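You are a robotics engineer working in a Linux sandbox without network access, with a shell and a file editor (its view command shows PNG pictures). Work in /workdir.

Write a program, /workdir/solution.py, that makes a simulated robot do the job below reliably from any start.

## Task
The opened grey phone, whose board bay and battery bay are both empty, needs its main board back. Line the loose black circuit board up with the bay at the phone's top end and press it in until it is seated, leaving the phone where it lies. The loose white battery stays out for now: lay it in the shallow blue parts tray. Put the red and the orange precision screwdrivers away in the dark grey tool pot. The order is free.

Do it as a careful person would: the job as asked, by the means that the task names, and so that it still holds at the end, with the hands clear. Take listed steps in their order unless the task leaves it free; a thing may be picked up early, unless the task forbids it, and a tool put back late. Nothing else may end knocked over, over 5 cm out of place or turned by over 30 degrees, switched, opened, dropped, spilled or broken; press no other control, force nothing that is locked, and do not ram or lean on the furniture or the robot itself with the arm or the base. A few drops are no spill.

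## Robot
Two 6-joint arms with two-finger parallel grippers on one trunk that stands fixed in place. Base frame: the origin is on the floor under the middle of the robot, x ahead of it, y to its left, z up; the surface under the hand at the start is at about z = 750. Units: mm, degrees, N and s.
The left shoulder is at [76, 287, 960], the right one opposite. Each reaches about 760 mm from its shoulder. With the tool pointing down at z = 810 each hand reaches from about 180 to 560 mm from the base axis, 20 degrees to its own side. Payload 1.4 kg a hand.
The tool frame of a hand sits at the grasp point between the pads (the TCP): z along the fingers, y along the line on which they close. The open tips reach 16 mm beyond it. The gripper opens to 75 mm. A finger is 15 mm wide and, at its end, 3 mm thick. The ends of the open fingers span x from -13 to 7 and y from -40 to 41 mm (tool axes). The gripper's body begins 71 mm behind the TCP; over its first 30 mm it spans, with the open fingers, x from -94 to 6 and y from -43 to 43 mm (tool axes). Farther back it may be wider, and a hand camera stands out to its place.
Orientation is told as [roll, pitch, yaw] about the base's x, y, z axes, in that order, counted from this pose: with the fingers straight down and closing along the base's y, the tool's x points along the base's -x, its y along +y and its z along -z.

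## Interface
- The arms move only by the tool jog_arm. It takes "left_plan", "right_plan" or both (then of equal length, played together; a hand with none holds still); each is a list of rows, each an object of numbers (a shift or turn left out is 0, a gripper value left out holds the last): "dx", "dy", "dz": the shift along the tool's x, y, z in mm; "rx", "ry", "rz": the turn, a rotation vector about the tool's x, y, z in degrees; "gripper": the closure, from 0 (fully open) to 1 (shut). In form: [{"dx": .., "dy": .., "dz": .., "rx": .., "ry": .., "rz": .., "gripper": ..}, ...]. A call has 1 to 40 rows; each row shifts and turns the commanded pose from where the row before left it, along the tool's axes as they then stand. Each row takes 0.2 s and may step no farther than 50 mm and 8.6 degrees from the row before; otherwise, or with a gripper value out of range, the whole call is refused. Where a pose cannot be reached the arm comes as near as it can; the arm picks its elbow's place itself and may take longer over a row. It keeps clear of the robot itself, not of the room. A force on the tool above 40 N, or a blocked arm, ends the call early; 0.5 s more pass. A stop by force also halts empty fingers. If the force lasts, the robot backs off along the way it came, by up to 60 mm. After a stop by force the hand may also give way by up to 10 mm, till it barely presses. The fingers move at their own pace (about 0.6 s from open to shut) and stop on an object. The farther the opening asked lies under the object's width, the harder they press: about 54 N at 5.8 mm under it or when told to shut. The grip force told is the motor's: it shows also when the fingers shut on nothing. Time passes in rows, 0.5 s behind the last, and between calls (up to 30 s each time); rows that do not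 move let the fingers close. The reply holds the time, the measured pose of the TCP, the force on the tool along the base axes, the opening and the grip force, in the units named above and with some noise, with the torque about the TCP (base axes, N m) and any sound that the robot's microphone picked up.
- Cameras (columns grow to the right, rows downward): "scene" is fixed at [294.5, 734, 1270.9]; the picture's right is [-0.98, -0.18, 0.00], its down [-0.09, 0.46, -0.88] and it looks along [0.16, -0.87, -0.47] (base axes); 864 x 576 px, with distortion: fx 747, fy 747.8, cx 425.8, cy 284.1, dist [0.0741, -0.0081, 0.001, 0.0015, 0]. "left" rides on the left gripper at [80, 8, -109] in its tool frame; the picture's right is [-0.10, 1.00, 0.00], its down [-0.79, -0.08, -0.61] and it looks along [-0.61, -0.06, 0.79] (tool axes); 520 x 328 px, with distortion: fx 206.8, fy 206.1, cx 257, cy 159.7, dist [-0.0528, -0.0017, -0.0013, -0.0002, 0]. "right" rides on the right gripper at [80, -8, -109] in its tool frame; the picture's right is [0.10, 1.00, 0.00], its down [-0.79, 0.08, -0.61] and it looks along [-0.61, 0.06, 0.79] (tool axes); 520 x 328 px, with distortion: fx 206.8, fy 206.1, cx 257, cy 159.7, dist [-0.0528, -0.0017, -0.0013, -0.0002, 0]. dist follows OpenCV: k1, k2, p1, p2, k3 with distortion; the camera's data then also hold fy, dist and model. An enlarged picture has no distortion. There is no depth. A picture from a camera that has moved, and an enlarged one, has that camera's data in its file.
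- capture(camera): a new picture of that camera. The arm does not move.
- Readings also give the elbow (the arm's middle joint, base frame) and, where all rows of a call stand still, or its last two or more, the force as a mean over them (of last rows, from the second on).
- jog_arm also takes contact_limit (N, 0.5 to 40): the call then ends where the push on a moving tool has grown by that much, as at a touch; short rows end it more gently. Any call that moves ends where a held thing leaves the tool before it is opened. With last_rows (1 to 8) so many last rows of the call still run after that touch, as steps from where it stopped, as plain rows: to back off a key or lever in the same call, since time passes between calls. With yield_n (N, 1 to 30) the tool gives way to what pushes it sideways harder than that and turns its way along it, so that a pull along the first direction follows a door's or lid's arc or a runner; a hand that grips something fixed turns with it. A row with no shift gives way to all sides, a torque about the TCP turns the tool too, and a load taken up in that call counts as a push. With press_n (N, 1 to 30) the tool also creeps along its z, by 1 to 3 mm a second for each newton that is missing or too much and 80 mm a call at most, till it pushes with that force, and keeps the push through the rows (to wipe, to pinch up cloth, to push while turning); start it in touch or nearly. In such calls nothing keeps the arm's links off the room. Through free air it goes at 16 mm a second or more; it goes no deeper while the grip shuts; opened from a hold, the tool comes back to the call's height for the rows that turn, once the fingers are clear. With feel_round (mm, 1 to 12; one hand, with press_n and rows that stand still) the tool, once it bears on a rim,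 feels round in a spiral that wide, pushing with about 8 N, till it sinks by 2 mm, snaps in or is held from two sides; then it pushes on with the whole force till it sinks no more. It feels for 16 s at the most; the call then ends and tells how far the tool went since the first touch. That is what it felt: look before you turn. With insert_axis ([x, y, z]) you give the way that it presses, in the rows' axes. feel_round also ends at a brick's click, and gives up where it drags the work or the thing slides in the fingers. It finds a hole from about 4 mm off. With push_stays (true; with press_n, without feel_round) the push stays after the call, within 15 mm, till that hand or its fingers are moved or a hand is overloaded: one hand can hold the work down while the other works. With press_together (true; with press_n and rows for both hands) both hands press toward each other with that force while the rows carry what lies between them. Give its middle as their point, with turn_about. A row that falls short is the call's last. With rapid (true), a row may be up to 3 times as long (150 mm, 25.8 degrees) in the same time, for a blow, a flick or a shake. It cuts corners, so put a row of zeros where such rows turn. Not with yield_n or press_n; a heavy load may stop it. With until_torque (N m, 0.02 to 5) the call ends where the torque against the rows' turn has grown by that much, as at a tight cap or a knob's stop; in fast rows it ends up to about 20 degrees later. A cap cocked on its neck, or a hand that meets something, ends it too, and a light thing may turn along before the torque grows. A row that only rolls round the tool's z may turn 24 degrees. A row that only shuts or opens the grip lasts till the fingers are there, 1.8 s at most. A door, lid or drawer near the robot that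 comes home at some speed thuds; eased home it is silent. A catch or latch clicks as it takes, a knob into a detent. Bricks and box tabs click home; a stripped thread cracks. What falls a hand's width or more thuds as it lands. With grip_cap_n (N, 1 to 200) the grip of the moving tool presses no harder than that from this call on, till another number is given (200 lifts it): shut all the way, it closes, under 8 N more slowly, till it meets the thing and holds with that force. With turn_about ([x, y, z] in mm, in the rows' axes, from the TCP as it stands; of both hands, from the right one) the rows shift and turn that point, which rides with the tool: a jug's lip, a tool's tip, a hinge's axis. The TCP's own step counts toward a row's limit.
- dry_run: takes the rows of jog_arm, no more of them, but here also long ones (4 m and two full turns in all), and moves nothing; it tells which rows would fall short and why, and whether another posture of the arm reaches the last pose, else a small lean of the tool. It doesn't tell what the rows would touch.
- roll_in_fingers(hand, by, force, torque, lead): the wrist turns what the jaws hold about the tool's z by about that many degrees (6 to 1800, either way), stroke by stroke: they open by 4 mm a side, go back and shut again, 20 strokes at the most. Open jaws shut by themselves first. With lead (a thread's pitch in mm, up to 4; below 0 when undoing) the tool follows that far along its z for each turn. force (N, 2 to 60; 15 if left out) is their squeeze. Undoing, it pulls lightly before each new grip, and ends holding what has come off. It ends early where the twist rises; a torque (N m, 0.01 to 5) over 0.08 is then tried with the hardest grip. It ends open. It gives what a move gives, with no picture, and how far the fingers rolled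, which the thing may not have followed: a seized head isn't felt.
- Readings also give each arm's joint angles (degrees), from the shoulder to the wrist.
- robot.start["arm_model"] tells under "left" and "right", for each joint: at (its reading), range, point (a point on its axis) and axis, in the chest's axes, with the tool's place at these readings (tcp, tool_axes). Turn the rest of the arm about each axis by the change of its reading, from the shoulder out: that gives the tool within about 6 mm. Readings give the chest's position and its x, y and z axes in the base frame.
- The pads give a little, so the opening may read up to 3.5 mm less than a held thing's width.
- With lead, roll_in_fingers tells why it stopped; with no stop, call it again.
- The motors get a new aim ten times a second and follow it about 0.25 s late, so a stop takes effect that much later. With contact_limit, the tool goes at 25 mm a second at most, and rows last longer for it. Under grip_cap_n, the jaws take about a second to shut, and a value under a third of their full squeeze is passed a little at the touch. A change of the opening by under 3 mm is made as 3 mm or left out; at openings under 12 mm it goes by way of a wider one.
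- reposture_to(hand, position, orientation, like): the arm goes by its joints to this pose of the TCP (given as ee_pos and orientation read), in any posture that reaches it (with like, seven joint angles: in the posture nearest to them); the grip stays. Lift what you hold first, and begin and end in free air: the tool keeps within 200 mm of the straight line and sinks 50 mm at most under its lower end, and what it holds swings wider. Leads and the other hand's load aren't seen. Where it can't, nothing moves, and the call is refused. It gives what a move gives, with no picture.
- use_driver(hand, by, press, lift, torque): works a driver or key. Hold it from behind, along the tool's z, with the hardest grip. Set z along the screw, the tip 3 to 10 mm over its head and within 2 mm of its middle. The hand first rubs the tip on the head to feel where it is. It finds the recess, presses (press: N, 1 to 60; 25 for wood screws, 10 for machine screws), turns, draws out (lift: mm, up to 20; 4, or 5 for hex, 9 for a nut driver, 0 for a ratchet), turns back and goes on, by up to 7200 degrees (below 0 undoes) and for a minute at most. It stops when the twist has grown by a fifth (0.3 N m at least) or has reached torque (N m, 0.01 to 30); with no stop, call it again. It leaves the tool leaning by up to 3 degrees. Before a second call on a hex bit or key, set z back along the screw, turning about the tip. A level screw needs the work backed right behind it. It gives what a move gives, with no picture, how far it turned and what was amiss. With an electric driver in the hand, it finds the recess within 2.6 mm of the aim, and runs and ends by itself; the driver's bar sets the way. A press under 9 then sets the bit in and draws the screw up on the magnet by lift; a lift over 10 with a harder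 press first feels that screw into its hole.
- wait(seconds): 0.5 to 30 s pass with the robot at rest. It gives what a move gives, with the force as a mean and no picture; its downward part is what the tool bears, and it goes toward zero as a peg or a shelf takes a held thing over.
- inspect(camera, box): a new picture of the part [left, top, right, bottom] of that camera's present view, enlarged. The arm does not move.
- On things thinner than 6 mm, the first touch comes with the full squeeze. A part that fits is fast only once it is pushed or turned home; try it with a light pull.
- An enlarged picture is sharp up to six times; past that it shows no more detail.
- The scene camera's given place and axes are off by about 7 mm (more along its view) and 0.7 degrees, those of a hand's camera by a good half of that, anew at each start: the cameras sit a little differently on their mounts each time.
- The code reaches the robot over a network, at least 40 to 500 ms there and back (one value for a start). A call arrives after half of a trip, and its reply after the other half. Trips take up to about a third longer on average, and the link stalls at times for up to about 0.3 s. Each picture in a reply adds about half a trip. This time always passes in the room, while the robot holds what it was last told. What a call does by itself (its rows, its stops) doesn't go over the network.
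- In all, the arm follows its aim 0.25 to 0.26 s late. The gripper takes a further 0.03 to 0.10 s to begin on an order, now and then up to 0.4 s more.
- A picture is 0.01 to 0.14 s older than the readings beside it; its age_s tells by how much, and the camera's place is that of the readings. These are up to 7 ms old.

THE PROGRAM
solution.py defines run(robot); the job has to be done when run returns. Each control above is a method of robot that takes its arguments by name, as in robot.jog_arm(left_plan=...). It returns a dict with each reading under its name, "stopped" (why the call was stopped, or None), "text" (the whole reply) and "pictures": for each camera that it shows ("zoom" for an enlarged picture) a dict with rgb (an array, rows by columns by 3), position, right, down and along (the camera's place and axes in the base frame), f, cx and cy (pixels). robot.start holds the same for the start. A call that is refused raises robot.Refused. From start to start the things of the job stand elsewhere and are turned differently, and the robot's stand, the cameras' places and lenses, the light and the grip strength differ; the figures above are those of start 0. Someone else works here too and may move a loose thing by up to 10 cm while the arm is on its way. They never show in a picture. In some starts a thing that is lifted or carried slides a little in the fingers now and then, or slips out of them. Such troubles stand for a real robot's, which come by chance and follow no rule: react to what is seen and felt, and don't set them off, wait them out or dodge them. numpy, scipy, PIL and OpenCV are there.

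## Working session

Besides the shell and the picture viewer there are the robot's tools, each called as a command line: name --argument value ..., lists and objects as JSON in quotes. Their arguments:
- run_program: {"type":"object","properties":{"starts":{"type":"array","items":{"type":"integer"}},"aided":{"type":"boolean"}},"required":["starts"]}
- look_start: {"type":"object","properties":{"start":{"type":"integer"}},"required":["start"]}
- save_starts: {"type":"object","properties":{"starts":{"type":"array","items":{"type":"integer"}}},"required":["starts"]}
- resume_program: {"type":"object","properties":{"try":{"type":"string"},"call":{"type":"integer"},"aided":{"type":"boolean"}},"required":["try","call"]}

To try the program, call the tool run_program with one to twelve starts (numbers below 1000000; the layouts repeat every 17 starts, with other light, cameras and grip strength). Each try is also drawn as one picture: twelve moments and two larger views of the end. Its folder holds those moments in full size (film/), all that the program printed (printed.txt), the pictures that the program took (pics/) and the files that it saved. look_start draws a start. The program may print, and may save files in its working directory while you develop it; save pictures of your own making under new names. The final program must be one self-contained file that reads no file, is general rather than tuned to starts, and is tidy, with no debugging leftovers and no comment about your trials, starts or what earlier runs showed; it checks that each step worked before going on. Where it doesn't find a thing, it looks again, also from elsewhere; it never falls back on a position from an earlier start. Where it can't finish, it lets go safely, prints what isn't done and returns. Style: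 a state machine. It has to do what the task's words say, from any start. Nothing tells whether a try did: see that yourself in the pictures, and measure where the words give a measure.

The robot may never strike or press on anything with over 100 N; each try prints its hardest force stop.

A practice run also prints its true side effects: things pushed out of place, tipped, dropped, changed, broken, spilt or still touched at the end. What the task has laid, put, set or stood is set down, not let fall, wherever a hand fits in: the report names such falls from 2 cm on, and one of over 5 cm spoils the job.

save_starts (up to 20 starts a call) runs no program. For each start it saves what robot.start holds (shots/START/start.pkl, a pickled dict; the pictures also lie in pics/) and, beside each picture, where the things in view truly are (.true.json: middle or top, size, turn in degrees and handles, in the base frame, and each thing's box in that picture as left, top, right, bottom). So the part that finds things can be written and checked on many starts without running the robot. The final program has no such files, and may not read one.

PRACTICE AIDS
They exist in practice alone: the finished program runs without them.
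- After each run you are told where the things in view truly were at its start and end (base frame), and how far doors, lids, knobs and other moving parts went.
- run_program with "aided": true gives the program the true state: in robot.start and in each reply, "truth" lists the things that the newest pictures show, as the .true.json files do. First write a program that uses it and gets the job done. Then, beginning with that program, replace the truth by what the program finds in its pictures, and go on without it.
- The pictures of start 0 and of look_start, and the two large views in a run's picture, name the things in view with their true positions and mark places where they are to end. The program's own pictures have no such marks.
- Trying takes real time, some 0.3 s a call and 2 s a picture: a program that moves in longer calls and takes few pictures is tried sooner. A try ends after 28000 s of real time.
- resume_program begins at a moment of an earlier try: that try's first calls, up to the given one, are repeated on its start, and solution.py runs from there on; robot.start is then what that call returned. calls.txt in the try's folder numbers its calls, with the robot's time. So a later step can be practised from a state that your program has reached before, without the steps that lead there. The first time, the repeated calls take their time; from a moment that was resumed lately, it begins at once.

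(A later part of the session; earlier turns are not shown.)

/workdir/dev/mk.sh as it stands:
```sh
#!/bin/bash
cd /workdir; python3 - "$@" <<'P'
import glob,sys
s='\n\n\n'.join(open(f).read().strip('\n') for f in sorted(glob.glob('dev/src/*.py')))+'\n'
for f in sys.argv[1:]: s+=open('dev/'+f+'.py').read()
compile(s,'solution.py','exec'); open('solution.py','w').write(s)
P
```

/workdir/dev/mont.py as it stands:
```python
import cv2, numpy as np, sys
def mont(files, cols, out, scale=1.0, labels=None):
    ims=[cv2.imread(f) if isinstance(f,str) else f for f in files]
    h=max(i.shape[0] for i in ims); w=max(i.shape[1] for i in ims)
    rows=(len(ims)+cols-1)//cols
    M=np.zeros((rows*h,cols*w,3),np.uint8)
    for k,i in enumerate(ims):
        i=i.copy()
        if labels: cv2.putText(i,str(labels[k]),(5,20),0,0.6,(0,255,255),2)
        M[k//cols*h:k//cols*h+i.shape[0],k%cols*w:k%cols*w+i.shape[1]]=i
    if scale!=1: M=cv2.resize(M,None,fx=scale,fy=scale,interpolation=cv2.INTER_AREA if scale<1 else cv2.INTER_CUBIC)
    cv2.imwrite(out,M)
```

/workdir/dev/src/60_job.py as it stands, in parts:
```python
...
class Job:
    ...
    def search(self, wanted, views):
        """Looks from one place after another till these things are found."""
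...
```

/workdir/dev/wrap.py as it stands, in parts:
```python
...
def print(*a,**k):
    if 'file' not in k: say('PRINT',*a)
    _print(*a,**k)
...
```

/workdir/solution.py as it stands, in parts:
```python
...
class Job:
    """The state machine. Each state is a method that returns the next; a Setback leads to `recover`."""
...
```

run_program --starts '[312,313,314,315,316,317,318,319,320,321,322,327]'

```text
start 312: the program ran to its end; ended at 375 s after 239 calls; force stops 0; side effects: none; picture: runs/042_start312/film.png
truly, at the start (base frame, mm): red precision screwdriver middle [399.0, 206.0, 754.0], turned -90.0 degrees; grey tool pot middle [588.0, 258.0, 790.0], turned 66.0 degrees; orange precision screwdriver middle [514.0, -71.0, 755.0], turned -8.0 degrees; white phone battery middle [530.0, -149.0, 752.0], turned 0.0 degrees; blue parts tray top [329.0, -238.0, 752.0], turned -178.0 degrees; opened grey phone middle [332.0, -30.0, 753.0], turned -90.0 degrees; loudspeaker module middle [268.0, -50.0, 754.0], turned -90.0 degrees; blue parts tray middle [329.0, -238.0, 758.0], turned -175.0 degrees; blue bottle cap middle [638.0, 379.0, 1061.0], turned -50.0 degrees; large water bottle middle [638.0, 379.0, 907.0], turned -50.0 degrees; black main board middle [519.0, 110.0, 752.0], turned -90.0 degrees
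truly, at the end (base frame, mm): red precision screwdriver middle [594.0, 257.0, 796.0], turned -24.0 degrees; grey tool pot middle [591.0, 258.0, 790.0], turned 66.0 degrees; orange precision screwdriver middle [588.0, 264.0, 799.0], turned 115.0 degrees; white phone battery middle [329.0, -239.0, 756.0], turned -85.0 degrees; blue parts tray top [329.0, -238.0, 752.0], turned -178.0 degrees; opened grey phone middle [332.0, -30.0, 753.0], turned -90.0 degrees; blue parts tray middle [329.0, -238.0, 758.0], turned -175.0 degrees; blue bottle cap middle [638.0, 379.0, 1061.0], turned -50.0 degrees
truly, parts that move: clear swing hood turns from 0 (shut) to 72 (open) degrees: -0 at the start, -0 to -0 on the way, -0 at the end; watch bracelet end turns from 0 (shut) to 100 (open) degrees: -0 at the start, -0 to -0 on the way, -0 at the end; grey phone power key slides from 0 (shut) to 1 (open) mm: -0 at the start, -0 to -0 on the way, -0 at the end
the main board has snapped into its bay
the red screwdriver stands in the pot
the orange screwdriver stands in the pot
the battery lies flat in the tray
all is done

start 313: the program ran to its end; ended at 307 s after 230 calls; force stops 0; side effects: none; picture: runs/042_start313/film.png
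truly, at the start (base frame, mm): red precision screwdriver middle [299.0, 306.0, 754.0], turned -90.0 degrees; grey tool pot middle [486.0, 320.0, 790.0], turned 8.0 degrees; orange precision screwdriver middle [414.0, 30.0, 755.0], turned -8.0 degrees; white phone battery middle [430.0, -49.0, 752.0], turned 0.0 degrees; blue parts tray top [258.0, -124.0, 752.0], turned 156.0 degrees; opened grey phone middle [232.0, 70.0, 753.0], turned -90.0 degrees; black head mount plate middle [524.0, -294.0, 758.0], turned -86.0 degrees; short side strap middle [522.0, -259.0, 757.0]; black head strap middle [568.0, -296.0, 759.0]; blue parts tray middle [258.0, -124.0, 758.0], turned 159.0 degrees; light blue taped cable middle [536.0, -453.0, 713.0]; blue bottle cap middle [538.0, 479.0, 1061.0], turned -50.0 degrees; large water bottle middle [538.0, 479.0, 907.0], turned -50.0 degrees; black main board middle [419.0, 210.0, 752.0], turned -90.0 degrees; purple back cover middle [665.0, -214.0, 758.0], turned 89.0 degrees; dark blue phone middle [664.0, -205.0, 754.0], turned 90.0 degrees
truly, at the end (base frame, mm): red precision screwdriver middle [492.0, 323.0, 796.0], turned 160.0 degrees; grey tool pot middle [489.0, 320.0, 790.0], turned 8.0 degrees; orange precision screwdriver middle [484.0, 322.0, 799.0], turned 31.0 degrees; white phone battery middle [259.0, -126.0, 756.0], turned -111.0 degrees; blue parts tray top [258.0, -124.0, 752.0], turned 156.0 degrees; opened grey phone middle [232.0, 70.0, 753.0], turned -90.0 degrees; blue bottle cap middle [538.0, 479.0, 1061.0], turned -50.0 degrees; large water bottle middle [538.0, 479.0, 907.0], turned -50.0 degrees; light blue taped cable middle [536.0, -453.0, 713.0]
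truly, parts that move: clear swing hood turns from 0 (shut) to 72 (open) degrees: -0 at the start, -0 to -0 on the way, -0 at the end; black phone power key slides from 0 (shut) to 1 (open) mm: -0 at the start, -0 to -0 on the way, -0 at the end; grey phone power key slides from 0 (shut) to 1 (open) mm: -0 at the start, -0 to -0 on the way, -0 at the end
the main board has snapped into its bay
the red screwdriver stands in the pot
the orange screwdriver stands in the pot
lay_in_tray: stopped in row 5 (right hand): the held thing left the tool; the commanded pose is now the measured one
the battery lies flat in the tray
all is done

start 314: the program ran to its end; ended at 300 s after 213 calls; force stops 0; side effects: none; picture: runs/042_start314/film.png
truly, at the start (base frame, mm): red precision screwdriver middle [349.0, 156.0, 754.0], turned -90.0 degrees; grey tool pot middle [602.0, 167.0, 790.0], turned 59.0 degrees; orange precision screwdriver middle [464.0, -121.0, 755.0], turned -8.0 degrees; white phone battery middle [480.0, -199.0, 752.0], turned 0.0 degrees; blue parts tray top [299.0, -297.0, 752.0], turned -63.0 degrees; opened grey phone middle [282.0, -80.0, 753.0], turned -90.0 degrees; loudspeaker module middle [218.0, -100.0, 754.0], turned -90.0 degrees; blue parts tray middle [299.0, -297.0, 758.0], turned -60.0 degrees; blue bottle cap middle [588.0, 329.0, 1061.0], turned -50.0 degrees; large water bottle middle [588.0, 329.0, 907.0], turned -50.0 degrees; black main board middle [469.0, 60.0, 752.0], turned -90.0 degrees; used tissue wad middle [646.0, -151.0, 753.0]
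truly, at the end (base frame, mm): red precision screwdriver middle [606.0, 181.0, 796.0], turned -50.0 degrees; grey tool pot middle [606.0, 169.0, 790.0], turned 58.0 degrees; orange precision screwdriver middle [602.0, 171.0, 797.0], turned 2.0 degrees; white phone battery middle [480.0, -199.0, 752.0], turned 0.0 degrees; blue parts tray top [299.0, -297.0, 752.0], turned -63.0 degrees; opened grey phone middle [282.0, -80.0, 753.0], turned -90.0 degrees; blue parts tray middle [299.0, -297.0, 758.0], turned -60.0 degrees; blue bottle cap middle [588.0, 329.0, 1061.0], turned -50.0 degrees; large water bottle middle [588.0, 329.0, 907.0], turned -50.0 degrees
truly, parts that move: clear swing hood turns from 0 (shut) to 72 (open) degrees: -0 at the start, -0 to -0 on the way, -0 at the end; watch bracelet end turns from 0 (shut) to 100 (open) degrees: -0 at the start, -0 to -0 on the way, -0 at the end
the main board has snapped into its bay
the red screwdriver stands in the pot
the orange screwdriver stands in the pot
fetch: the battery can't be reached
recover: there is no place to look from
fetch: the battery can't be reached
recover: there is no place to look from
fetch: the battery can't be reached
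recover: there is no place to look from
fetch: the battery can't be reached
recover: there is no place to look from
fetch: the battery can't be reached
recover: there is no place to look from
fetch: the battery can't be reached
recover: there is no place to look from
fetch: the battery can't be reached
recover: there is no place to look from
the battery is not in the tray

start 315: the program ran to its end; ended at 318 s after 222 calls; force stops 0; side effects: none; picture: runs/042_start315/film.png
truly, at the start (base frame, mm): red precision screwdriver middle [299.0, 156.0, 754.0], turned -90.0 degrees; grey tool pot middle [502.0, 164.0, 790.0], turned 50.0 degrees; orange precision screwdriver middle [414.0, -121.0, 755.0], turned -8.0 degrees; white phone battery middle [430.0, -199.0, 752.0], turned 0.0 degrees; blue parts tray top [386.0, -320.0, 752.0], turned -26.0 degrees; opened grey phone middle [232.0, -80.0, 753.0], turned -90.0 degrees; blue bottle cap middle [538.0, 329.0, 1061.0], turned -50.0 degrees; large water bottle middle [538.0, 329.0, 907.0], turned -50.0 degrees; loudspeaker module middle [168.0, -100.0, 754.0], turned -90.0 degrees; blue parts tray middle [386.0, -320.0, 758.0], turned -23.0 degrees; black main board middle [419.0, 60.0, 752.0], turned -90.0 degrees; used tissue wad middle [596.0, -151.0, 753.0]; short side strap middle [522.0, -409.0, 757.0]; green main board middle [616.0, -250.0, 755.0], turned 112.0 degrees; clear swing hood middle [742.0, 278.0, 943.0], turned to -0.0 degrees (shut 0.0, open 72.0)
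truly, at the end (base frame, mm): red precision screwdriver middle [503.0, 167.0, 796.0], turned 21.0 degrees; grey tool pot middle [503.0, 164.0, 790.0], turned 50.0 degrees; orange precision screwdriver middle [495.0, 168.0, 798.0], turned 65.0 degrees; white phone battery middle [386.0, -322.0, 756.0], turned -112.0 degrees; blue parts tray top [386.0, -320.0, 752.0], turned -26.0 degrees; opened grey phone middle [232.0, -80.0, 753.0], turned -90.0 degrees; blue parts tray middle [386.0, -320.0, 758.0], turned -23.0 degrees; blue bottle cap middle [538.0, 329.0, 1061.0], turned -50.0 degrees; large water bottle middle [538.0, 329.0, 907.0], turned -50.0 degrees; black head mount plate middle [524.0, -445.0, 758.0], turned -86.0 degrees; short side strap middle [522.0, -409.0, 757.0]; warmer switch middle [487.0, 764.0, 783.0], slid to -0.0 (shut 0.0, open 16.0); black head strap middle [568.0, -447.0, 759.0]
truly, parts that move: clear swing hood turns from 0 (shut) to 72 (open) degrees: -0 at the start, -0 to -0 on the way, -0 at the end; warmer switch slides from 0 (shut) to 16 (open) mm: -0 at the start, -0 to -0 on the way, -0 at the end; watch bracelet end turns from 0 (shut) to 100 (open) degrees: -0 at the start, -0 to -0 on the way, -0 at the end
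the main board has snapped into its bay
the red screwdriver stands in the pot
the orange screwdriver stands in the pot
the battery lies flat in the tray
all is done

start 316: the program ran to its end; ended at 358 s after 264 calls; force stops 0; side effects: none; picture: runs/042_start316/film.png
truly, at the start (base frame, mm): red precision screwdriver middle [449.0, 206.0, 754.0], turned -90.0 degrees; grey tool pot middle [733.0, 230.0, 790.0], turned -115.0 degrees; orange precision screwdriver middle [564.0, -70.0, 755.0], turned -8.0 degrees; white phone battery middle [580.0, -149.0, 752.0], turned 0.0 degrees; blue parts tray top [392.0, -188.0, 752.0], turned -85.0 degrees; opened grey phone middle [382.0, -30.0, 753.0], turned -90.0 degrees; loudspeaker module middle [318.0, -50.0, 754.0], turned -90.0 degrees; blue parts tray middle [392.0, -188.0, 758.0], turned -82.0 degrees; black main board middle [569.0, 110.0, 752.0], turned -90.0 degrees
truly, at the end (base frame, mm): red precision screwdriver middle [735.0, 233.0, 796.0], turned -110.0 degrees; grey tool pot middle [734.0, 230.0, 790.0], turned -115.0 degrees; orange precision screwdriver middle [729.0, 244.0, 797.0], turned -23.0 degrees; white phone battery middle [388.0, -187.0, 756.0], turned 9.0 degrees; blue parts tray top [392.0, -188.0, 752.0], turned -85.0 degrees; opened grey phone middle [382.0, -30.0, 753.0], turned -90.0 degrees
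truly, parts that move: clear swing hood turns from 0 (shut) to 72 (open) degrees: -0 at the start, -0 to -0 on the way, -0 at the end; watch bracelet end turns from 0 (shut) to 100 (open) degrees: -0 at the start, -0 to -0 on the way, -0 at the end
the main board has snapped into its bay
the red screwdriver stands in the pot
the orange screwdriver stands in the pot
the battery lies flat in the tray
all is done

start 317: the program ran to its end; ended at 319 s after 230 calls; force stops 0; side effects: none; picture: runs/042_start317/film.png
truly, at the start (base frame, mm): red precision screwdriver middle [399.0, 306.0, 754.0], turned -90.0 degrees; grey tool pot middle [735.0, 345.0, 790.0], turned -101.0 degrees; orange precision screwdriver middle [514.0, 30.0, 755.0], turned -8.0 degrees; white phone battery middle [530.0, -49.0, 752.0], turned 0.0 degrees; blue parts tray top [377.0, -94.0, 752.0], turned 88.0 degrees; opened grey phone middle [332.0, 70.0, 753.0], turned -90.0 degrees; blue parts tray middle [377.0, -94.0, 758.0], turned 92.0 degrees; black head mount plate middle [624.0, -294.0, 758.0], turned -86.0 degrees; short side strap middle [622.0, -259.0, 757.0]; loudspeaker module middle [268.0, 50.0, 754.0], turned -90.0 degrees; black head strap middle [668.0, -296.0, 759.0]; light blue taped cable middle [636.0, -453.0, 713.0]; black main board middle [519.0, 210.0, 752.0], turned -90.0 degrees; green main board middle [716.0, -100.0, 755.0], turned 112.0 degrees; purple back cover middle [765.0, -214.0, 758.0], turned 89.0 degrees; dark blue phone middle [764.0, -205.0, 754.0], turned 90.0 degrees
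truly, at the end (base frame, mm): red precision screwdriver middle [740.0, 340.0, 796.0], turned -51.0 degrees; grey tool pot middle [736.0, 346.0, 790.0], turned -101.0 degrees; orange precision screwdriver middle [738.0, 348.0, 796.0], turned 179.0 degrees; white phone battery middle [377.0, -93.0, 756.0], turned -178.0 degrees; blue parts tray top [377.0, -94.0, 752.0], turned 88.0 degrees; opened grey phone middle [332.0, 70.0, 753.0], turned -90.0 degrees; blue bottle cap middle [638.0, 479.0, 1061.0], turned -50.0 degrees
truly, parts that move: clear swing hood turns from 0 (shut) to 72 (open) degrees: -0 at the start, -0 to -0 on the way, -0 at the end; watch bracelet end turns from 0 (shut) to 100 (open) degrees: -0 at the start, -0 to -0 on the way, -0 at the end
the main board has snapped into its bay
the red screwdriver stands in the pot
the orange screwdriver stands in the pot
the battery lies flat in the tray
all is done

start 318: the program ran to its end; ended at 364 s after 250 calls; force stops 0; side effects: none; picture: runs/042_start318/film.png
truly, at the start (base frame, mm): red precision screwdriver middle [349.0, 156.0, 754.0], turned -90.0 degrees; grey tool pot middle [585.0, 201.0, 790.0], turned 32.0 degrees; orange precision screwdriver middle [464.0, -121.0, 755.0], turned -8.0 degrees; white phone battery middle [480.0, -199.0, 752.0], turned 0.0 degrees; blue parts tray top [310.0, -340.0, 752.0], turned -74.0 degrees; opened grey phone middle [282.0, -80.0, 753.0], turned -90.0 degrees; loudspeaker module middle [218.0, -100.0, 754.0], turned -90.0 degrees; blue parts tray middle [310.0, -340.0, 758.0], turned -71.0 degrees; black main board middle [469.0, 60.0, 752.0], turned -90.0 degrees; blue bottle cap middle [588.0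, 329.0, 1061.0], turned -50.0 degrees; large water bottle middle [588.0, 329.0, 907.0], turned -50.0 degrees; short side strap middle [572.0, -409.0, 757.0]
truly, at the end (base frame, mm): red precision screwdriver middle [589.0, 197.0, 796.0], turned -13.0 degrees; grey tool pot middle [586.0, 202.0, 790.0], turned 32.0 degrees; orange precision screwdriver middle [586.0, 206.0, 796.0], turned 169.0 degrees; white phone battery middle [310.0, -344.0, 756.0], turned -160.0 degrees; blue parts tray top [310.0, -340.0, 752.0], turned -74.0 degrees; opened grey phone middle [281.0, -82.0, 753.0], turned -90.0 degrees; blue parts tray middle [310.0, -340.0, 758.0], turned -71.0 degrees; black head mount plate middle [574.0, -445.0, 758.0], turned -86.0 degrees; short side strap middle [572.0, -409.0, 757.0]; blue bottle cap middle [588.0, 329.0, 1061.0], turned -50.0 degrees; large water bottle middle [588.0, 329.0, 907.0], turned -50.0 degrees
truly, parts that move: clear swing hood turns from 0 (shut) to 72 (open) degrees: -0 at the start, -0 to -0 on the way, -0 at the end; watch bracelet end turns from 0 (shut) to 100 (open) degrees: -0 at the start, -0 to -0 on the way, -0 at the end
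the main board has snapped into its bay
the red screwdriver stands in the pot
the orange screwdriver stands in the pot
the battery lies flat in the tray
all is done

start 319: the program ran to its end; ended at 420 s after 235 calls; force stops 0; side effects: none; picture: runs/042_start319/film.png
truly, at the start (base frame, mm): red precision screwdriver middle [399.0, 206.0, 754.0], turned -90.0 degrees; grey tool pot middle [596.0, 254.0, 790.0], turned -74.0 degrees; orange precision screwdriver middle [514.0, -71.0, 755.0], turned -8.0 degrees; white phone battery middle [530.0, -149.0, 752.0], turned 0.0 degrees; blue parts tray top [407.0, -206.0, 752.0], turned -44.0 degrees; opened grey phone middle [332.0, -30.0, 753.0], turned -90.0 degrees; loudspeaker module middle [268.0, -50.0, 754.0], turned -90.0 degrees; blue parts tray middle [407.0, -206.0, 758.0], turned -40.0 degrees; blue bottle cap middle [638.0, 379.0, 1061.0], turned -50.0 degrees; large water bottle middle [638.0, 379.0, 907.0], turned -50.0 degrees; black main board middle [519.0, 110.0, 752.0], turned -90.0 degrees
truly, at the end (base frame, mm): red precision screwdriver middle [598.0, 257.0, 796.0], turned -90.0 degrees; grey tool pot middle [596.0, 254.0, 790.0], turned -73.0 degrees; orange precision screwdriver middle [593.0, 264.0, 796.0], turned -43.0 degrees; white phone battery middle [407.0, -205.0, 756.0], turned 50.0 degrees; blue parts tray top [408.0, -205.0, 752.0], turned -43.0 degrees; opened grey phone middle [333.0, -31.0, 753.0], turned -89.0 degrees; blue parts tray middle [408.0, -205.0, 758.0], turned -40.0 degrees
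truly, parts that move: clear swing hood turns from 0 (shut) to 72 (open) degrees: -0 at the start, -0 to -0 on the way, -0 at the end
the main board has snapped into its bay
the red screwdriver stands in the pot
the orange screwdriver stands in the pot
the battery lies flat in the tray
all is done

start 320: the program ran to its end; ended at 330 s after 240 calls; force stops 0; side effects: none; picture: runs/042_start320/film.png
truly, at the start (base frame, mm): red precision screwdriver middle [349.0, 206.0, 754.0], turned -90.0 degrees; grey tool pot middle [567.0, 181.0, 790.0], turned -178.0 degrees; orange precision screwdriver middle [464.0, -71.0, 755.0], turned -8.0 degrees; white phone battery middle [480.0, -149.0, 752.0], turned 0.0 degrees; blue parts tray top [332.0, -296.0, 752.0], turned -85.0 degrees; opened grey phone middle [282.0, -30.0, 753.0], turned -90.0 degrees; loudspeaker module middle [218.0, -50.0, 754.0], turned -90.0 degrees; blue parts tray middle [332.0, -296.0, 758.0], turned -81.0 degrees; black main board middle [469.0, 110.0, 752.0], turned -90.0 degrees; blue bottle cap middle [588.0, 379.0, 1061.0], turned -50.0 degrees; short side strap middle [572.0, -359.0, 757.0]; used tissue wad middle [646.0, -101.0, 753.0]; large water bottle middle [588.0, 379.0, 907.0], turned -50.0 degrees
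truly, at the end (base frame, mm): red precision screwdriver middle [569.0, 190.0, 796.0], turned 109.0 degrees; grey tool pot middle [567.0, 181.0, 790.0], turned -178.0 degrees; orange precision screwdriver middle [559.0, 189.0, 796.0], turned -133.0 degrees; white phone battery middle [329.0, -300.0, 756.0], turned -171.0 degrees; blue parts tray top [327.0, -297.0, 752.0], turned -85.0 degrees; opened grey phone middle [282.0, -30.0, 753.0], turned -90.0 degrees; blue parts tray middle [327.0, -297.0, 758.0], turned -82.0 degrees; blue bottle cap middle [588.0, 379.0, 1061.0], turned -50.0 degrees; large water bottle middle [588.0, 379.0, 907.0], turned -50.0 degrees
truly, parts that move: clear swing hood turns from 0 (shut) to 72 (open) degrees: -0 at the start, -0 to -0 on the way, -0 at the end; watch bracelet end turns from 0 (shut) to 100 (open) degrees: -0 at the start, -0 to -0 on the way, -0 at the end; black phone power key slides from 0 (shut) to 1 (open) mm: -0 at the start, -0 to -0 on the way, -0 at the end
the main board has snapped into its bay
the red screwdriver stands in the pot
stand_in_pot: stopped in row 9 (right hand): the held thing left the tool; the commanded pose is now the measured one
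the orange screwdriver stands in the pot
lay_in_tray: stopped in row 13 (right hand): the held thing left the tool; the commanded pose is now the measured one
the battery lies flat in the tray
all is done

start 321: the program ran to its end; ended at 281 s after 212 calls; force stops 0; side effects: none; picture: runs/042_start321/film.png
truly, at the start (base frame, mm): red precision screwdriver middle [299.0, 206.0, 754.0], turned -90.0 degrees; grey tool pot middle [518.0, 208.0, 790.0], turned 102.0 degrees; orange precision screwdriver middle [414.0, -71.0, 755.0], turned -8.0 degrees; white phone battery middle [430.0, -149.0, 752.0], turned 0.0 degrees; blue parts tray top [301.0, -267.0, 752.0], turned -77.0 degrees; opened grey phone middle [232.0, -30.0, 753.0], turned -90.0 degrees; loudspeaker module middle [168.0, -50.0, 754.0], turned -90.0 degrees; blue bottle cap middle [538.0, 379.0, 1061.0], turned -50.0 degrees; blue parts tray middle [301.0, -267.0, 758.0], turned -74.0 degrees; large water bottle middle [538.0, 379.0, 907.0], turned -50.0 degrees; black main board middle [419.0, 110.0, 752.0], turned -90.0 degrees; used tissue wad middle [596.0, -101.0, 753.0]; short side strap middle [522.0, -359.0, 757.0]
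truly, at the end (base frame, mm): red precision screwdriver middle [521.0, 210.0, 796.0], turned -8.0 degrees; grey tool pot middle [519.0, 209.0, 790.0], turned 102.0 degrees; orange precision screwdriver middle [511.0, 216.0, 796.0], turned -5.0 degrees; white phone battery middle [297.0, -270.0, 756.0], turned -164.0 degrees; blue parts tray top [299.0, -267.0, 752.0], turned -78.0 degrees; opened grey phone middle [232.0, -31.0, 753.0], turned -90.0 degrees; blue parts tray middle [299.0, -267.0, 758.0], turned -74.0 degrees; blue bottle cap middle [538.0, 379.0, 1061.0], turned -50.0 degrees; large water bottle middle [538.0, 379.0, 907.0], turned -50.0 degrees; black head mount plate middle [524.0, -395.0, 758.0], turned -86.0 degrees; short side strap middle [522.0, -359.0, 757.0]; light blue taped cable middle [536.0, -553.0, 713.0]; black head strap middle [568.0, -397.0, 759.0]
truly, parts that move: clear swing hood turns from 0 (shut) to 72 (open) degrees: -0 at the start, -0 to -0 on the way, -0 at the end; watch bracelet end turns from 0 (shut) to 100 (open) degrees: -0 at the start, -0 to -0 on the way, -0 at the end
the main board has snapped into its bay
the red screwdriver stands in the pot
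the orange screwdriver stands in the pot
the battery lies flat in the tray
all is done

start 322: the program ran to its end; ended at 355 s after 233 calls; force stops 0; side effects: none; picture: runs/042_start322/film.png
truly, at the start (base frame, mm): red precision screwdriver middle [349.0, 256.0, 754.0], turned -90.0 degrees; grey tool pot middle [530.0, 299.0, 790.0], turned -48.0 degrees; orange precision screwdriver middle [464.0, -21.0, 755.0], turned -8.0 degrees; white phone battery middle [480.0, -99.0, 752.0], turned 0.0 degrees; blue parts tray top [313.0, -138.0, 752.0], turned 41.0 degrees; opened grey phone middle [282.0, 20.0, 753.0], turned -90.0 degrees; blue parts tray middle [313.0, -138.0, 758.0], turned 44.0 degrees; loudspeaker module middle [218.0, 0.0, 754.0], turned -90.0 degrees; black main board middle [469.0, 160.0, 752.0], turned -90.0 degrees; blue bottle cap middle [588.0, 429.0, 1061.0], turned -50.0 degrees; large water bottle middle [588.0, 429.0, 907.0], turned -50.0 degrees
truly, at the end (base frame, mm): red precision screwdriver middle [534.0, 297.0, 796.0], turned 25.0 degrees; grey tool pot middle [531.0, 299.0, 790.0], turned -48.0 degrees; orange precision screwdriver middle [531.0, 305.0, 796.0], turned -30.0 degrees; white phone battery middle [313.0, -134.0, 756.0], turned -45.0 degrees; blue parts tray top [313.0, -138.0, 752.0], turned 41.0 degrees; opened grey phone middle [282.0, 20.0, 753.0], turned -90.0 degrees; blue bottle cap middle [588.0, 429.0, 1061.0], turned -50.0 degrees; large water bottle middle [588.0, 429.0, 907.0], turned -50.0 degrees
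truly, parts that move: clear swing hood turns from 0 (shut) to 72 (open) degrees: -0 at the start, -0 to -0 on the way, -0 at the end
the main board has snapped into its bay
the red screwdriver stands in the pot
the orange screwdriver stands in the pot
the battery lies flat in the tray
all is done

start 327: the program ran to its end; ended at 473 s after 327 calls; force stops 0; side effects: none; picture: runs/042_start327/film.png
truly, at the start (base frame, mm): red precision screwdriver middle [499.0, 256.0, 754.0], turned -90.0 degrees; grey tool pot middle [734.0, 286.0, 790.0], turned 53.0 degrees; orange precision screwdriver middle [614.0, -21.0, 755.0], turned -8.0 degrees; white phone battery middle [630.0, -99.0, 752.0], turned 0.0 degrees; blue parts tray top [533.0, -227.0, 752.0], turned -140.0 degrees; opened grey phone middle [432.0, 20.0, 753.0], turned -90.0 degrees; loudspeaker module middle [368.0, 0.0, 754.0], turned -90.0 degrees; blue parts tray middle [533.0, -227.0, 758.0], turned -137.0 degrees
truly, at the end (base frame, mm): red precision screwdriver middle [737.0, 282.0, 796.0], turned -104.0 degrees; grey tool pot middle [736.0, 287.0, 790.0], turned 53.0 degrees; orange precision screwdriver middle [736.0, 290.0, 796.0], turned 134.0 degrees; white phone battery middle [536.0, -227.0, 756.0], turned -46.0 degrees; blue parts tray top [533.0, -227.0, 752.0], turned -140.0 degrees; opened grey phone middle [430.0, 21.0, 753.0], turned -90.0 degrees
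truly, parts that move: clear swing hood turns from 0 (shut) to 72 (open) degrees: -0 at the start, -0 to -0 on the way, -0 at the end; watch bracelet end turns from 0 (shut) to 100 (open) degrees: -0 at the start, -0 to -0 on the way, -0 at the end; grey phone power key slides from 0 (shut) to 1 (open) mm: -0 at the start, -0 to -0 on the way, -0 at the end
the main board has snapped into its bay
the red screwdriver stands in the pot
the orange screwdriver stands in the pot
the battery lies flat in the tray
all is done
```

View /workdir/runs/042_start314/film.png

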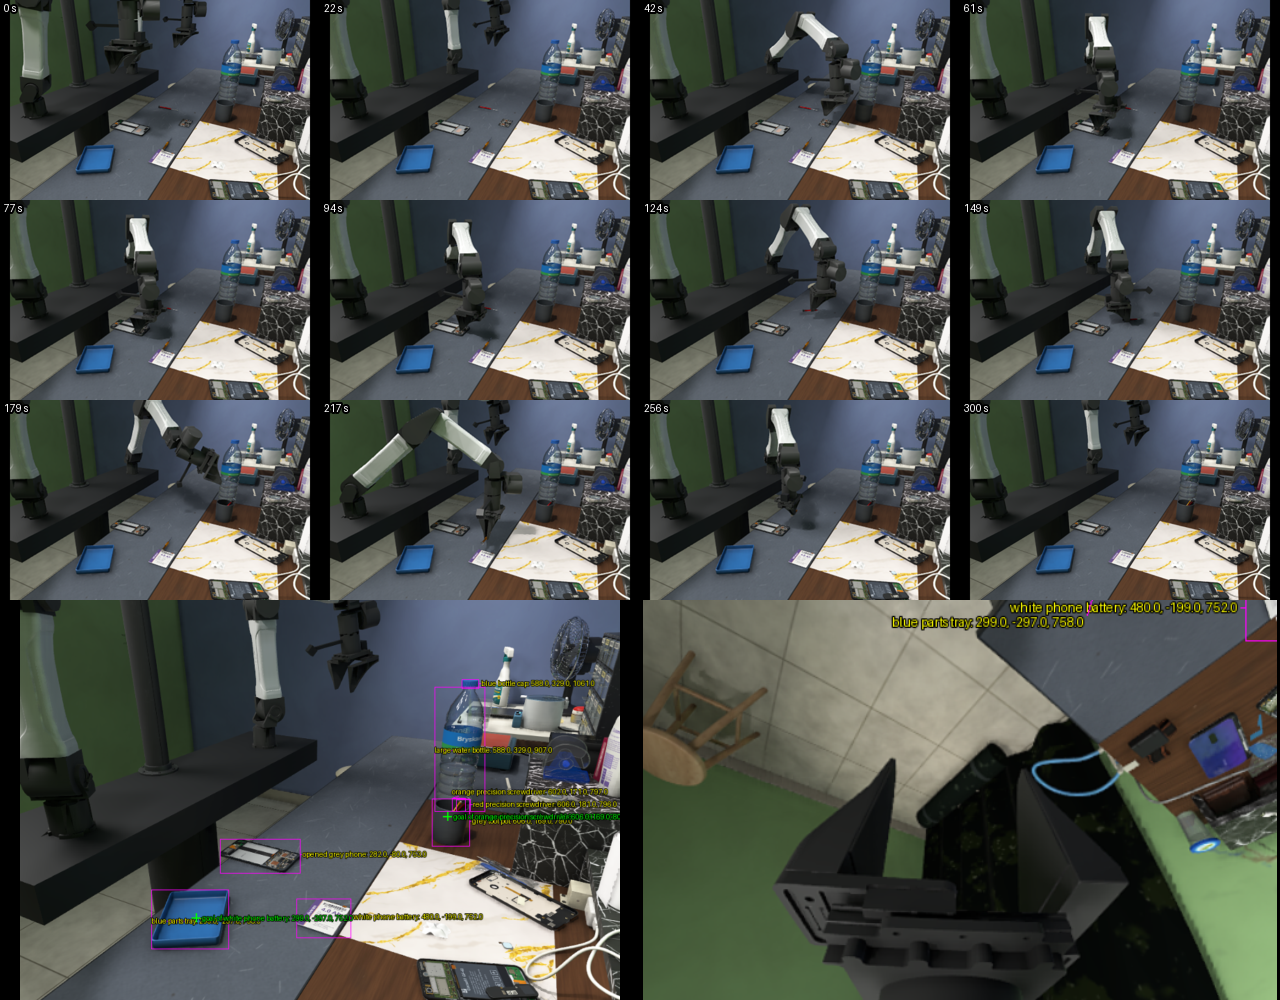

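```bash
cd /workdir && ls runs/042_start314 runs/042_start314/pics | head -50; dev/mk.sh wrap; cat >> solution.py <<'E'
def _stop(job): 
    say('WHERE',{p.name:P(v) for p,v in job.where.items()})
Job.choose=_stop
E
```

```text
runs/042_start314:
calls.txt
film
film.png
pics
printed.txt
solution.py

runs/042_start314/pics:
000_left.json
000_left.png
000_right.json
000_right.png
000_scene.json
000_scene.png
004_zoom.json
004_zoom.png
005_left.json
005_left.png
006_zoom.json
006_zoom.png
007_zoom.json
007_zoom.png
008_zoom.json
008_zoom.png
010_zoom.json
010_zoom.png
011_zoom.json
011_zoom.png
012_zoom.json
012_zoom.png
013_zoom.json
013_zoom.png
014_zoom.json
014_zoom.png
015_zoom.json
015_zoom.png
016_zoom.json
016_zoom.png
020_zoom.json
020_zoom.png
021_zoom.json
021_zoom.png
022_zoom.json
022_zoom.png
023_zoom.json
023_zoom.png
028_zoom.json
028_zoom.png
029_left.json
```

run_program --starts '[314]' --aided true

```text
start 314: the program ran to its end; ended at 34 s after 24 calls; force stops 0; side effects: none; picture: runs/043_start314/film.png
truly, at the start (base frame, mm): red precision screwdriver middle [349.0, 156.0, 754.0], turned -90.0 degrees; grey tool pot middle [602.0, 167.0, 790.0], turned 59.0 degrees; orange precision screwdriver middle [464.0, -121.0, 755.0], turned -8.0 degrees; white phone battery middle [480.0, -199.0, 752.0], turned 0.0 degrees; blue parts tray top [299.0, -297.0, 752.0], turned -63.0 degrees; opened grey phone middle [282.0, -80.0, 753.0], turned -90.0 degrees; loudspeaker module middle [218.0, -100.0, 754.0], turned -90.0 degrees; blue parts tray middle [299.0, -297.0, 758.0], turned -60.0 degrees; blue bottle cap middle [588.0, 329.0, 1061.0], turned -50.0 degrees; large water bottle middle [588.0, 329.0, 907.0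], turned -50.0 degrees; black main board middle [469.0, 60.0, 752.0], turned -90.0 degrees; used tissue wad middle [646.0, -151.0, 753.0]
truly, at the end (base frame, mm): red precision screwdriver middle [349.0, 156.0, 754.0], turned -90.0 degrees; grey tool pot middle [602.0, 167.0, 790.0], turned 59.0 degrees; orange precision screwdriver middle [464.0, -121.0, 755.0], turned -8.0 degrees; white phone battery middle [480.0, -199.0, 752.0], turned 0.0 degrees; blue parts tray top [299.0, -297.0, 752.0], turned -63.0 degrees; opened grey phone middle [282.0, -80.0, 753.0], turned -90.0 degrees; blue bottle cap middle [588.0, 329.0, 1061.0], turned -50.0 degrees; large water bottle middle [588.0, 329.0, 907.0], turned -50.0 degrees; blue parts tray middle [299.0, -297.0, 758.0], turned -60.0 degrees; clear swing hood middle [792.0, 278.0, 943.0], turned to -0.0 degrees (shut 0.0, open 72.0); black main board middle [469.0, 60.0, 752.0], turned -90.0 degrees; black head mount plate middle [574.0, -445.0, 758.0], turned -86.0 degrees
truly, parts that move: clear swing hood turns from 0 (shut) to 72 (open) degrees: -0 at the start, -0 to -0 on the way, -0 at the end
the main board is not seated in the phone; the red screwdriver is not in the pot; the orange screwdriver is not in the pot; the battery is not in the tray
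```

```bash
cd /workdir && cut -c1-210 runs/043_start314/dev.txt; cat dev/sh.py | head -40; ls runs/042_start314/pics/*.png | wc -l
```

```text
  1 SURVEY None
  1   bottle [590.6 356.4 750.0 | 0.0 0.0 0.0] err [ 2.6 27.4] true [588, 329, 1061] y-50 t0
  4   fingers sup 0.84 sh 1.00 [-0.7 -1.5  2.7]
  5    wide phone 0.68(301,-96) 0.32(220,-120) 0.30(229,5)
  6   sight l phone OK m 0.62 sup 0.90 sh 1.00 X1 [354.1 -72.4 750.0 | 0.0 0.0 5.2]err [21.9  3. ] true [282, -80, 753] y-90 t0
  6    wide main board 0.77(476,77) 0.45(498,-120) 0.41(518,393)
  7   sight l main board OK m 0.81 sup 0.86 sh 1.00 X1 [474.8 78.2 750.0 | 0.0 0.0 5.5]err [ 5.8 18.2] true [469, 60, 752] y-90 t0
  7    wide battery 0.48(235,-161) 0.48(547,48) 0.47(210,-108)
  8   sight l battery NO m 0.42 sup 0.21 sh 1.00 X0 [ 235.4 -161.3  754. ]
  9   sight l battery NO m 0.38 None [547.9  48.7 754. ]
 10   sight l battery OK m 0.40 sup 0.55 sh 0.58 [199.0 -103.8 749.8 | -20.7 -6.5 9.0]err [-281.6   96.5] true [480, -199, 752] y0 t0
 10    wide tray 0.33(318,-252) 0.25(522,263) 0.23(482,-20)
 11   sight l tray OK m 0.66 sup 0.92 sh 0.65 X2 [339.8 -305.0 750.0 | 0.0 0.0 125.2]err [40.8 -8. ] true [299, -297, 758] y-60 t0
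 11    wide red screwdriver 0.81(344,157) 0.39(294,147) 0.15(456,257)
 12   sight l red screwdriver OK m 0.87 None [297.2 149.8 750.0 | 0.0 0.0 9.4]err [-1.5  2.2] true [349, 156, 754] y-90 t88
 12    wide orange screwdriver 0.59(486,-108) 0.28(492,-158) 0.18(494,315)
 13   sight l orange screwdriver OK m 0.87 None [501.7 -160.8 750.0 | 0.0 0.0 103.2]err [26.   9.8] true [464, -121, 755] y-8 t85
 13    wide tool pot 0.47(590,189) 0.23(456,373) 0.22(602,67)
 14   sight l tool pot OK m 0.68 sup 0.90 sh 1.00 X3 [597.4 192.1 750.0 | 0.0 0.0 -1.3]err [-4.6 25.1] true [602, 167, 790] y59 t0
 14   bottle None 
 15   scenepot True m 0.54 sup 0.85 sh 1.00 err [ 6.6 -5.3] true [602, 167, 790] y59 t0
 18   scenepot True m 0.54 sup 0.84 sh 1.00 err [ 6.6 -5.3] true [602, 167, 790] y59 t0
 19   fingers sup 0.98 sh 1.00 [ 1.7 -0.6 -1.7]
 20   sight r phone OK m 0.70 sup 1.00 sh 0.96 X0 [337.8 -83.3 750.0 | 0.0 0.0 -1.3]err [ 5.4 -2.2] true [282, -80, 753] y-90 t0
 21   sight r battery NO m 0.26 sup 0.98 sh 0.21 X0 [ 198.4 -102.5  753.6]
 24   scenepot True m 0.54 sup 0.83 sh 1.00 err [ 6.6 -5.3] true [602, 167, 790] y59 t0
 25   bottle [596.1 330.3 750.0 | 0.0 0.0 0.0] err [8.1 1.3] true [588, 329, 1061] y-50 t0
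 25 WHERE {'bottle': '[596.1 330.3 750.0 | 0.0 0.0 0.0]', 'phone': '[337.8 -83.3 750.0 | 0.0 0.0 -1.3]', 'main board': '[474.8 78.2 750.0 | 0.0 0.0 5.5]', 'battery': '[199.0 -103.8 749.8 | -20.7 -6.5 9.0]', 'tr
 25 PRINT the main board is not seated in the phone; the red screwdriver is not in the pot; the orange screwdriver is not in the pot; the battery is not in the tray
from lib import *
# usage: sh.py run cols scale idx...   (idx = the number printed in dev.txt)
L=load(sys.argv[1]); ims=[];lab=[]
for i in map(int,sys.argv[4:]):
    j=i-1
    while not L[j][2].get('pictures'): j-=1
    pic=picof(L[j]); k=L[j][1]; sc=float(sys.argv[3]); im=draw(pic,[],sc=sc)
    if os.environ.get('G'): im=(255*(im/255.)**float(os.environ['G'])).astype(np.uint8)
    if 'thing' in k and not os.environ.get('RAW'):
        part=PARTS[k['thing']]
        for key,p,col in (('found',part,(0,255,0)),('phone',PHONE,(0,0,255)))+((('guess',part,(255,0,255)),) if k.get('found') is None else ()):
            if k.get(key) is not None: im=draw(pic,pic.project(apply(k[key],p.edges((inv(k[key])@pic.pose)[:3,3]).points)),col,im=im,sc=sc)
    ims.append(im); lab.append(i)
mont(ims,int(sys.argv[2]),'/workdir/view/a.png',1,lab)
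73
```

```bash
cd /workdir/dev && python3 sh.py 043_start314 2 1.0 10 21 && cd .. && python3 - <<'E'
import glob,re,numpy as np
rows=[]
for f in sorted(glob.glob('runs/0[234]*/dev.txt')):
    wide=False
    for l in open(f):
        if ' wide ' in l: wide=True; continue
        m=re.search(r'sight \w (battery|main board) OK m ([\d.]+) sup ([\d.]+) sh ([\d.]+)( X\d+)? \[(.*?)\](err \[(.*?)\])?',l)
        if m:
            v=[float(x) for x in m[6].replace('|','').split()]
            e=np.linalg.norm([float(x) for x in m[8].split()]) if m[8] else -1
            prop=abs(v[2]-750)>0.05 or abs(v[3])+abs(v[4])>0.05
            rows.append((m[1],wide,prop,float(m[2]),float(m[3]),float(m[4]),e,f.split('/')[1],l.split()[0]))
        if ' NO ' not in l: wide=False
for part in ('battery','main board'):
  for wide in (True,False):
    for prop in (False,True):
        R=[r for r in rows if r[:3]==(part,wide,prop)]
        if not R: continue
        A=np.array([r[3:7] for r in R])
        print(part,'new' if wide else 'known','propped' if prop else 'flat',len(R),'m',np.percentile(A[:,0],[0,5,50]).round(2),'sup',np.percentile(A[:,1],[0,5,50]).round(2),'sh',np.percentile(A[:,2],[0,5,50]).round(2))
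        if wide and prop or wide: 
            for r in sorted(R,key=lambda r:r[3])[:7 if prop else 3]: print('      ',r[3:])
E
ls runs/*/log.pkl; ls shots 2>/dev/null | wc -l; cat dev/lib.py
```

```text
battery new flat 87 m [0.32 0.45 0.55] sup [0.61 0.63 0.79] sh [0.39 0.65 1.  ]
       (0.32, 0.75, 0.63, np.float64(353.851748617977), '020_start62', '10')
       (0.36, 0.74, 0.39, np.float64(336.22896960256116), '020_start47', '9')
       (0.44, 0.79, 1.0, np.float64(31.254439684627204), '036_start310', '28')
battery new propped 2 m [0.4  0.4  0.44] sup [0.55 0.56 0.66] sh [0.58 0.6  0.79]
       (0.4, 0.55, 0.58, np.float64(297.6756792215313), '043_start314', '10')
       (0.47, 0.76, 1.0, np.float64(5.7870545184921145), '020_start50', '518')
battery known flat 258 m [0.39 0.54 0.7 ] sup [0.61 0.66 0.84] sh [0.77 0.88 1.  ]
battery known propped 147 m [0.4  0.52 0.59] sup [0.39 0.63 0.74] sh [0.71 1.   1.  ]
main board new flat 85 m [0.59 0.73 0.8 ] sup [0.6  0.78 0.85] sh [0.79 1.   1.  ]
       (0.59, 0.6, 1.0, np.float64(6.222539674441618), '020_start50', '274')
       (0.64, 0.6, 1.0, np.float64(3.420526275297414), '020_start50', '642')
       (0.68, 0.86, 0.79, np.float64(8.48645980371085), '021_start43', '7')
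main board new propped 8 m [0.39 0.41 0.62] sup [0.54 0.58 0.86] sh [0.94 0.95 0.97]
       (0.39, 0.54, 0.97, np.float64(2.886173937932362), '020_start50', '236')
       (0.45, 0.65, 1.0, np.float64(1.6278820596099708), '024_start50', '72')
       (0.53, 0.91, 0.94, np.float64(14.989329538041385), '020_start55', '154')
       (0.62, 0.86, 0.98, np.float64(19.016308790088573), '020_start47', '162')
       (0.63, 0.86, 0.96, np.float64(19.329769786523585), '020_start47', '53')
       (0.63, 0.86, 0.97, np.float64(19.20650931325107), '020_start47', '154')
       (0.63, 0.85, 0.97, np.float64(18.406792224611), '020_start47', '253')
main board known flat 211 m [0.47 0.64 0.76] sup [0.6  0.66 0.87] sh [0.58 1.   1.  ]
main board known propped 84 m [0.43 0.5  0.7 ] sup [0.56 0.78 0.86] sh [0.72 0.97 1.  ]
runs/002_start0/log.pkl
runs/003_start0/log.pkl
runs/004_start0/log.pkl
runs/005_start7/log.pkl
runs/006_start16/log.pkl
runs/007_start17/log.pkl
runs/007_start19/log.pkl
runs/007_start20/log.pkl
runs/007_start25/log.pkl
runs/007_start26/log.pkl
runs/007_start27/log.pkl
runs/007_start28/log.pkl
runs/007_start30/log.pkl
runs/008_start17/log.pkl
runs/008_start26/log.pkl
runs/009_start17/log.pkl
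runs/009_start19/log.pkl
runs/009_start26/log.pkl
runs/010_start17/log.pkl
runs/010_start34/log.pkl
runs/011_start17/log.pkl
runs/011_start26/log.pkl
runs/014_start17/log.pkl
runs/016_start18/log.pkl
runs/018_start20/log.pkl
runs/018_start23/log.pkl
runs/018_start24/log.pkl
runs/019_start22/log.pkl
runs/019_start43/log.pkl
runs/021_start43/log.pkl
runs/022_start51/log.pkl
runs/022_start53/log.pkl
runs/022_start56/log.pkl
runs/022_start57/log.pkl
runs/029_start204/log.pkl
runs/036_start310/log.pkl
runs/041_start100/log.pkl
runs/041_start101/log.pkl
runs/041_start103/log.pkl
runs/041_start104/log.pkl
runs/041_start106/log.pkl
runs/041_start208/log.pkl
runs/041_start55/log.pkl
runs/041_start72/log.pkl
runs/043_start314/log.pkl
17
import glob, pickle, sys, time, os
sys.path.insert(0,'/workdir/dev')
from mont import mont
_src=''.join(open(f).read() for f in sorted(glob.glob('/workdir/dev/src/*.py')))
open('/tmp/_sol.py','w').write(_src)
exec(compile(_src,'/tmp/_sol.py','exec'))
np.set_printoptions(precision=2,suppress=True,linewidth=170)
def load(run): return pickle.load(open(glob.glob(f'/workdir/runs/{run}*/log.pkl')[0],'rb'))
def draw(pic,pts,col=(0,255,0),im=None,sc=1):
    if im is None:
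        im=np.ascontiguousarray(np.clip(pic.rgb,0,255).astype(np.uint8)[:,:,::-1])
        if sc!=1: im=cv2.resize(im,None,fx=sc,fy=sc,interpolation=cv2.INTER_CUBIC)
    for u in pts:
        if np.isfinite(u).all() and abs(u).max()<5000: cv2.circle(im,tuple(np.round(((u+0.5)*sc-0.5)*16).astype(int)),10,col,-1,cv2.LINE_AA,4)
    return im
NAMES={'black main':BOARD,'grey phone':PHONE,'white phone':BATTERY,'tray':TRAY,'red prec':RED,'orange prec':ORANGE,'pot':POT}
PARTS={p.name:p for p in (BOARD,PHONE,BATTERY,TRAY,RED,ORANGE,POT)}
def picof(entry):
    n,k,r=entry; d=list(r['pictures'].values())[0]; pic=Picture(d)
    if 'pose' in k: pic.pose=k['pose']; pic.hidden=np.unpackbits(k['hidden'])[:pic.hidden.size].reshape(pic.hidden.shape)
    return pic
```

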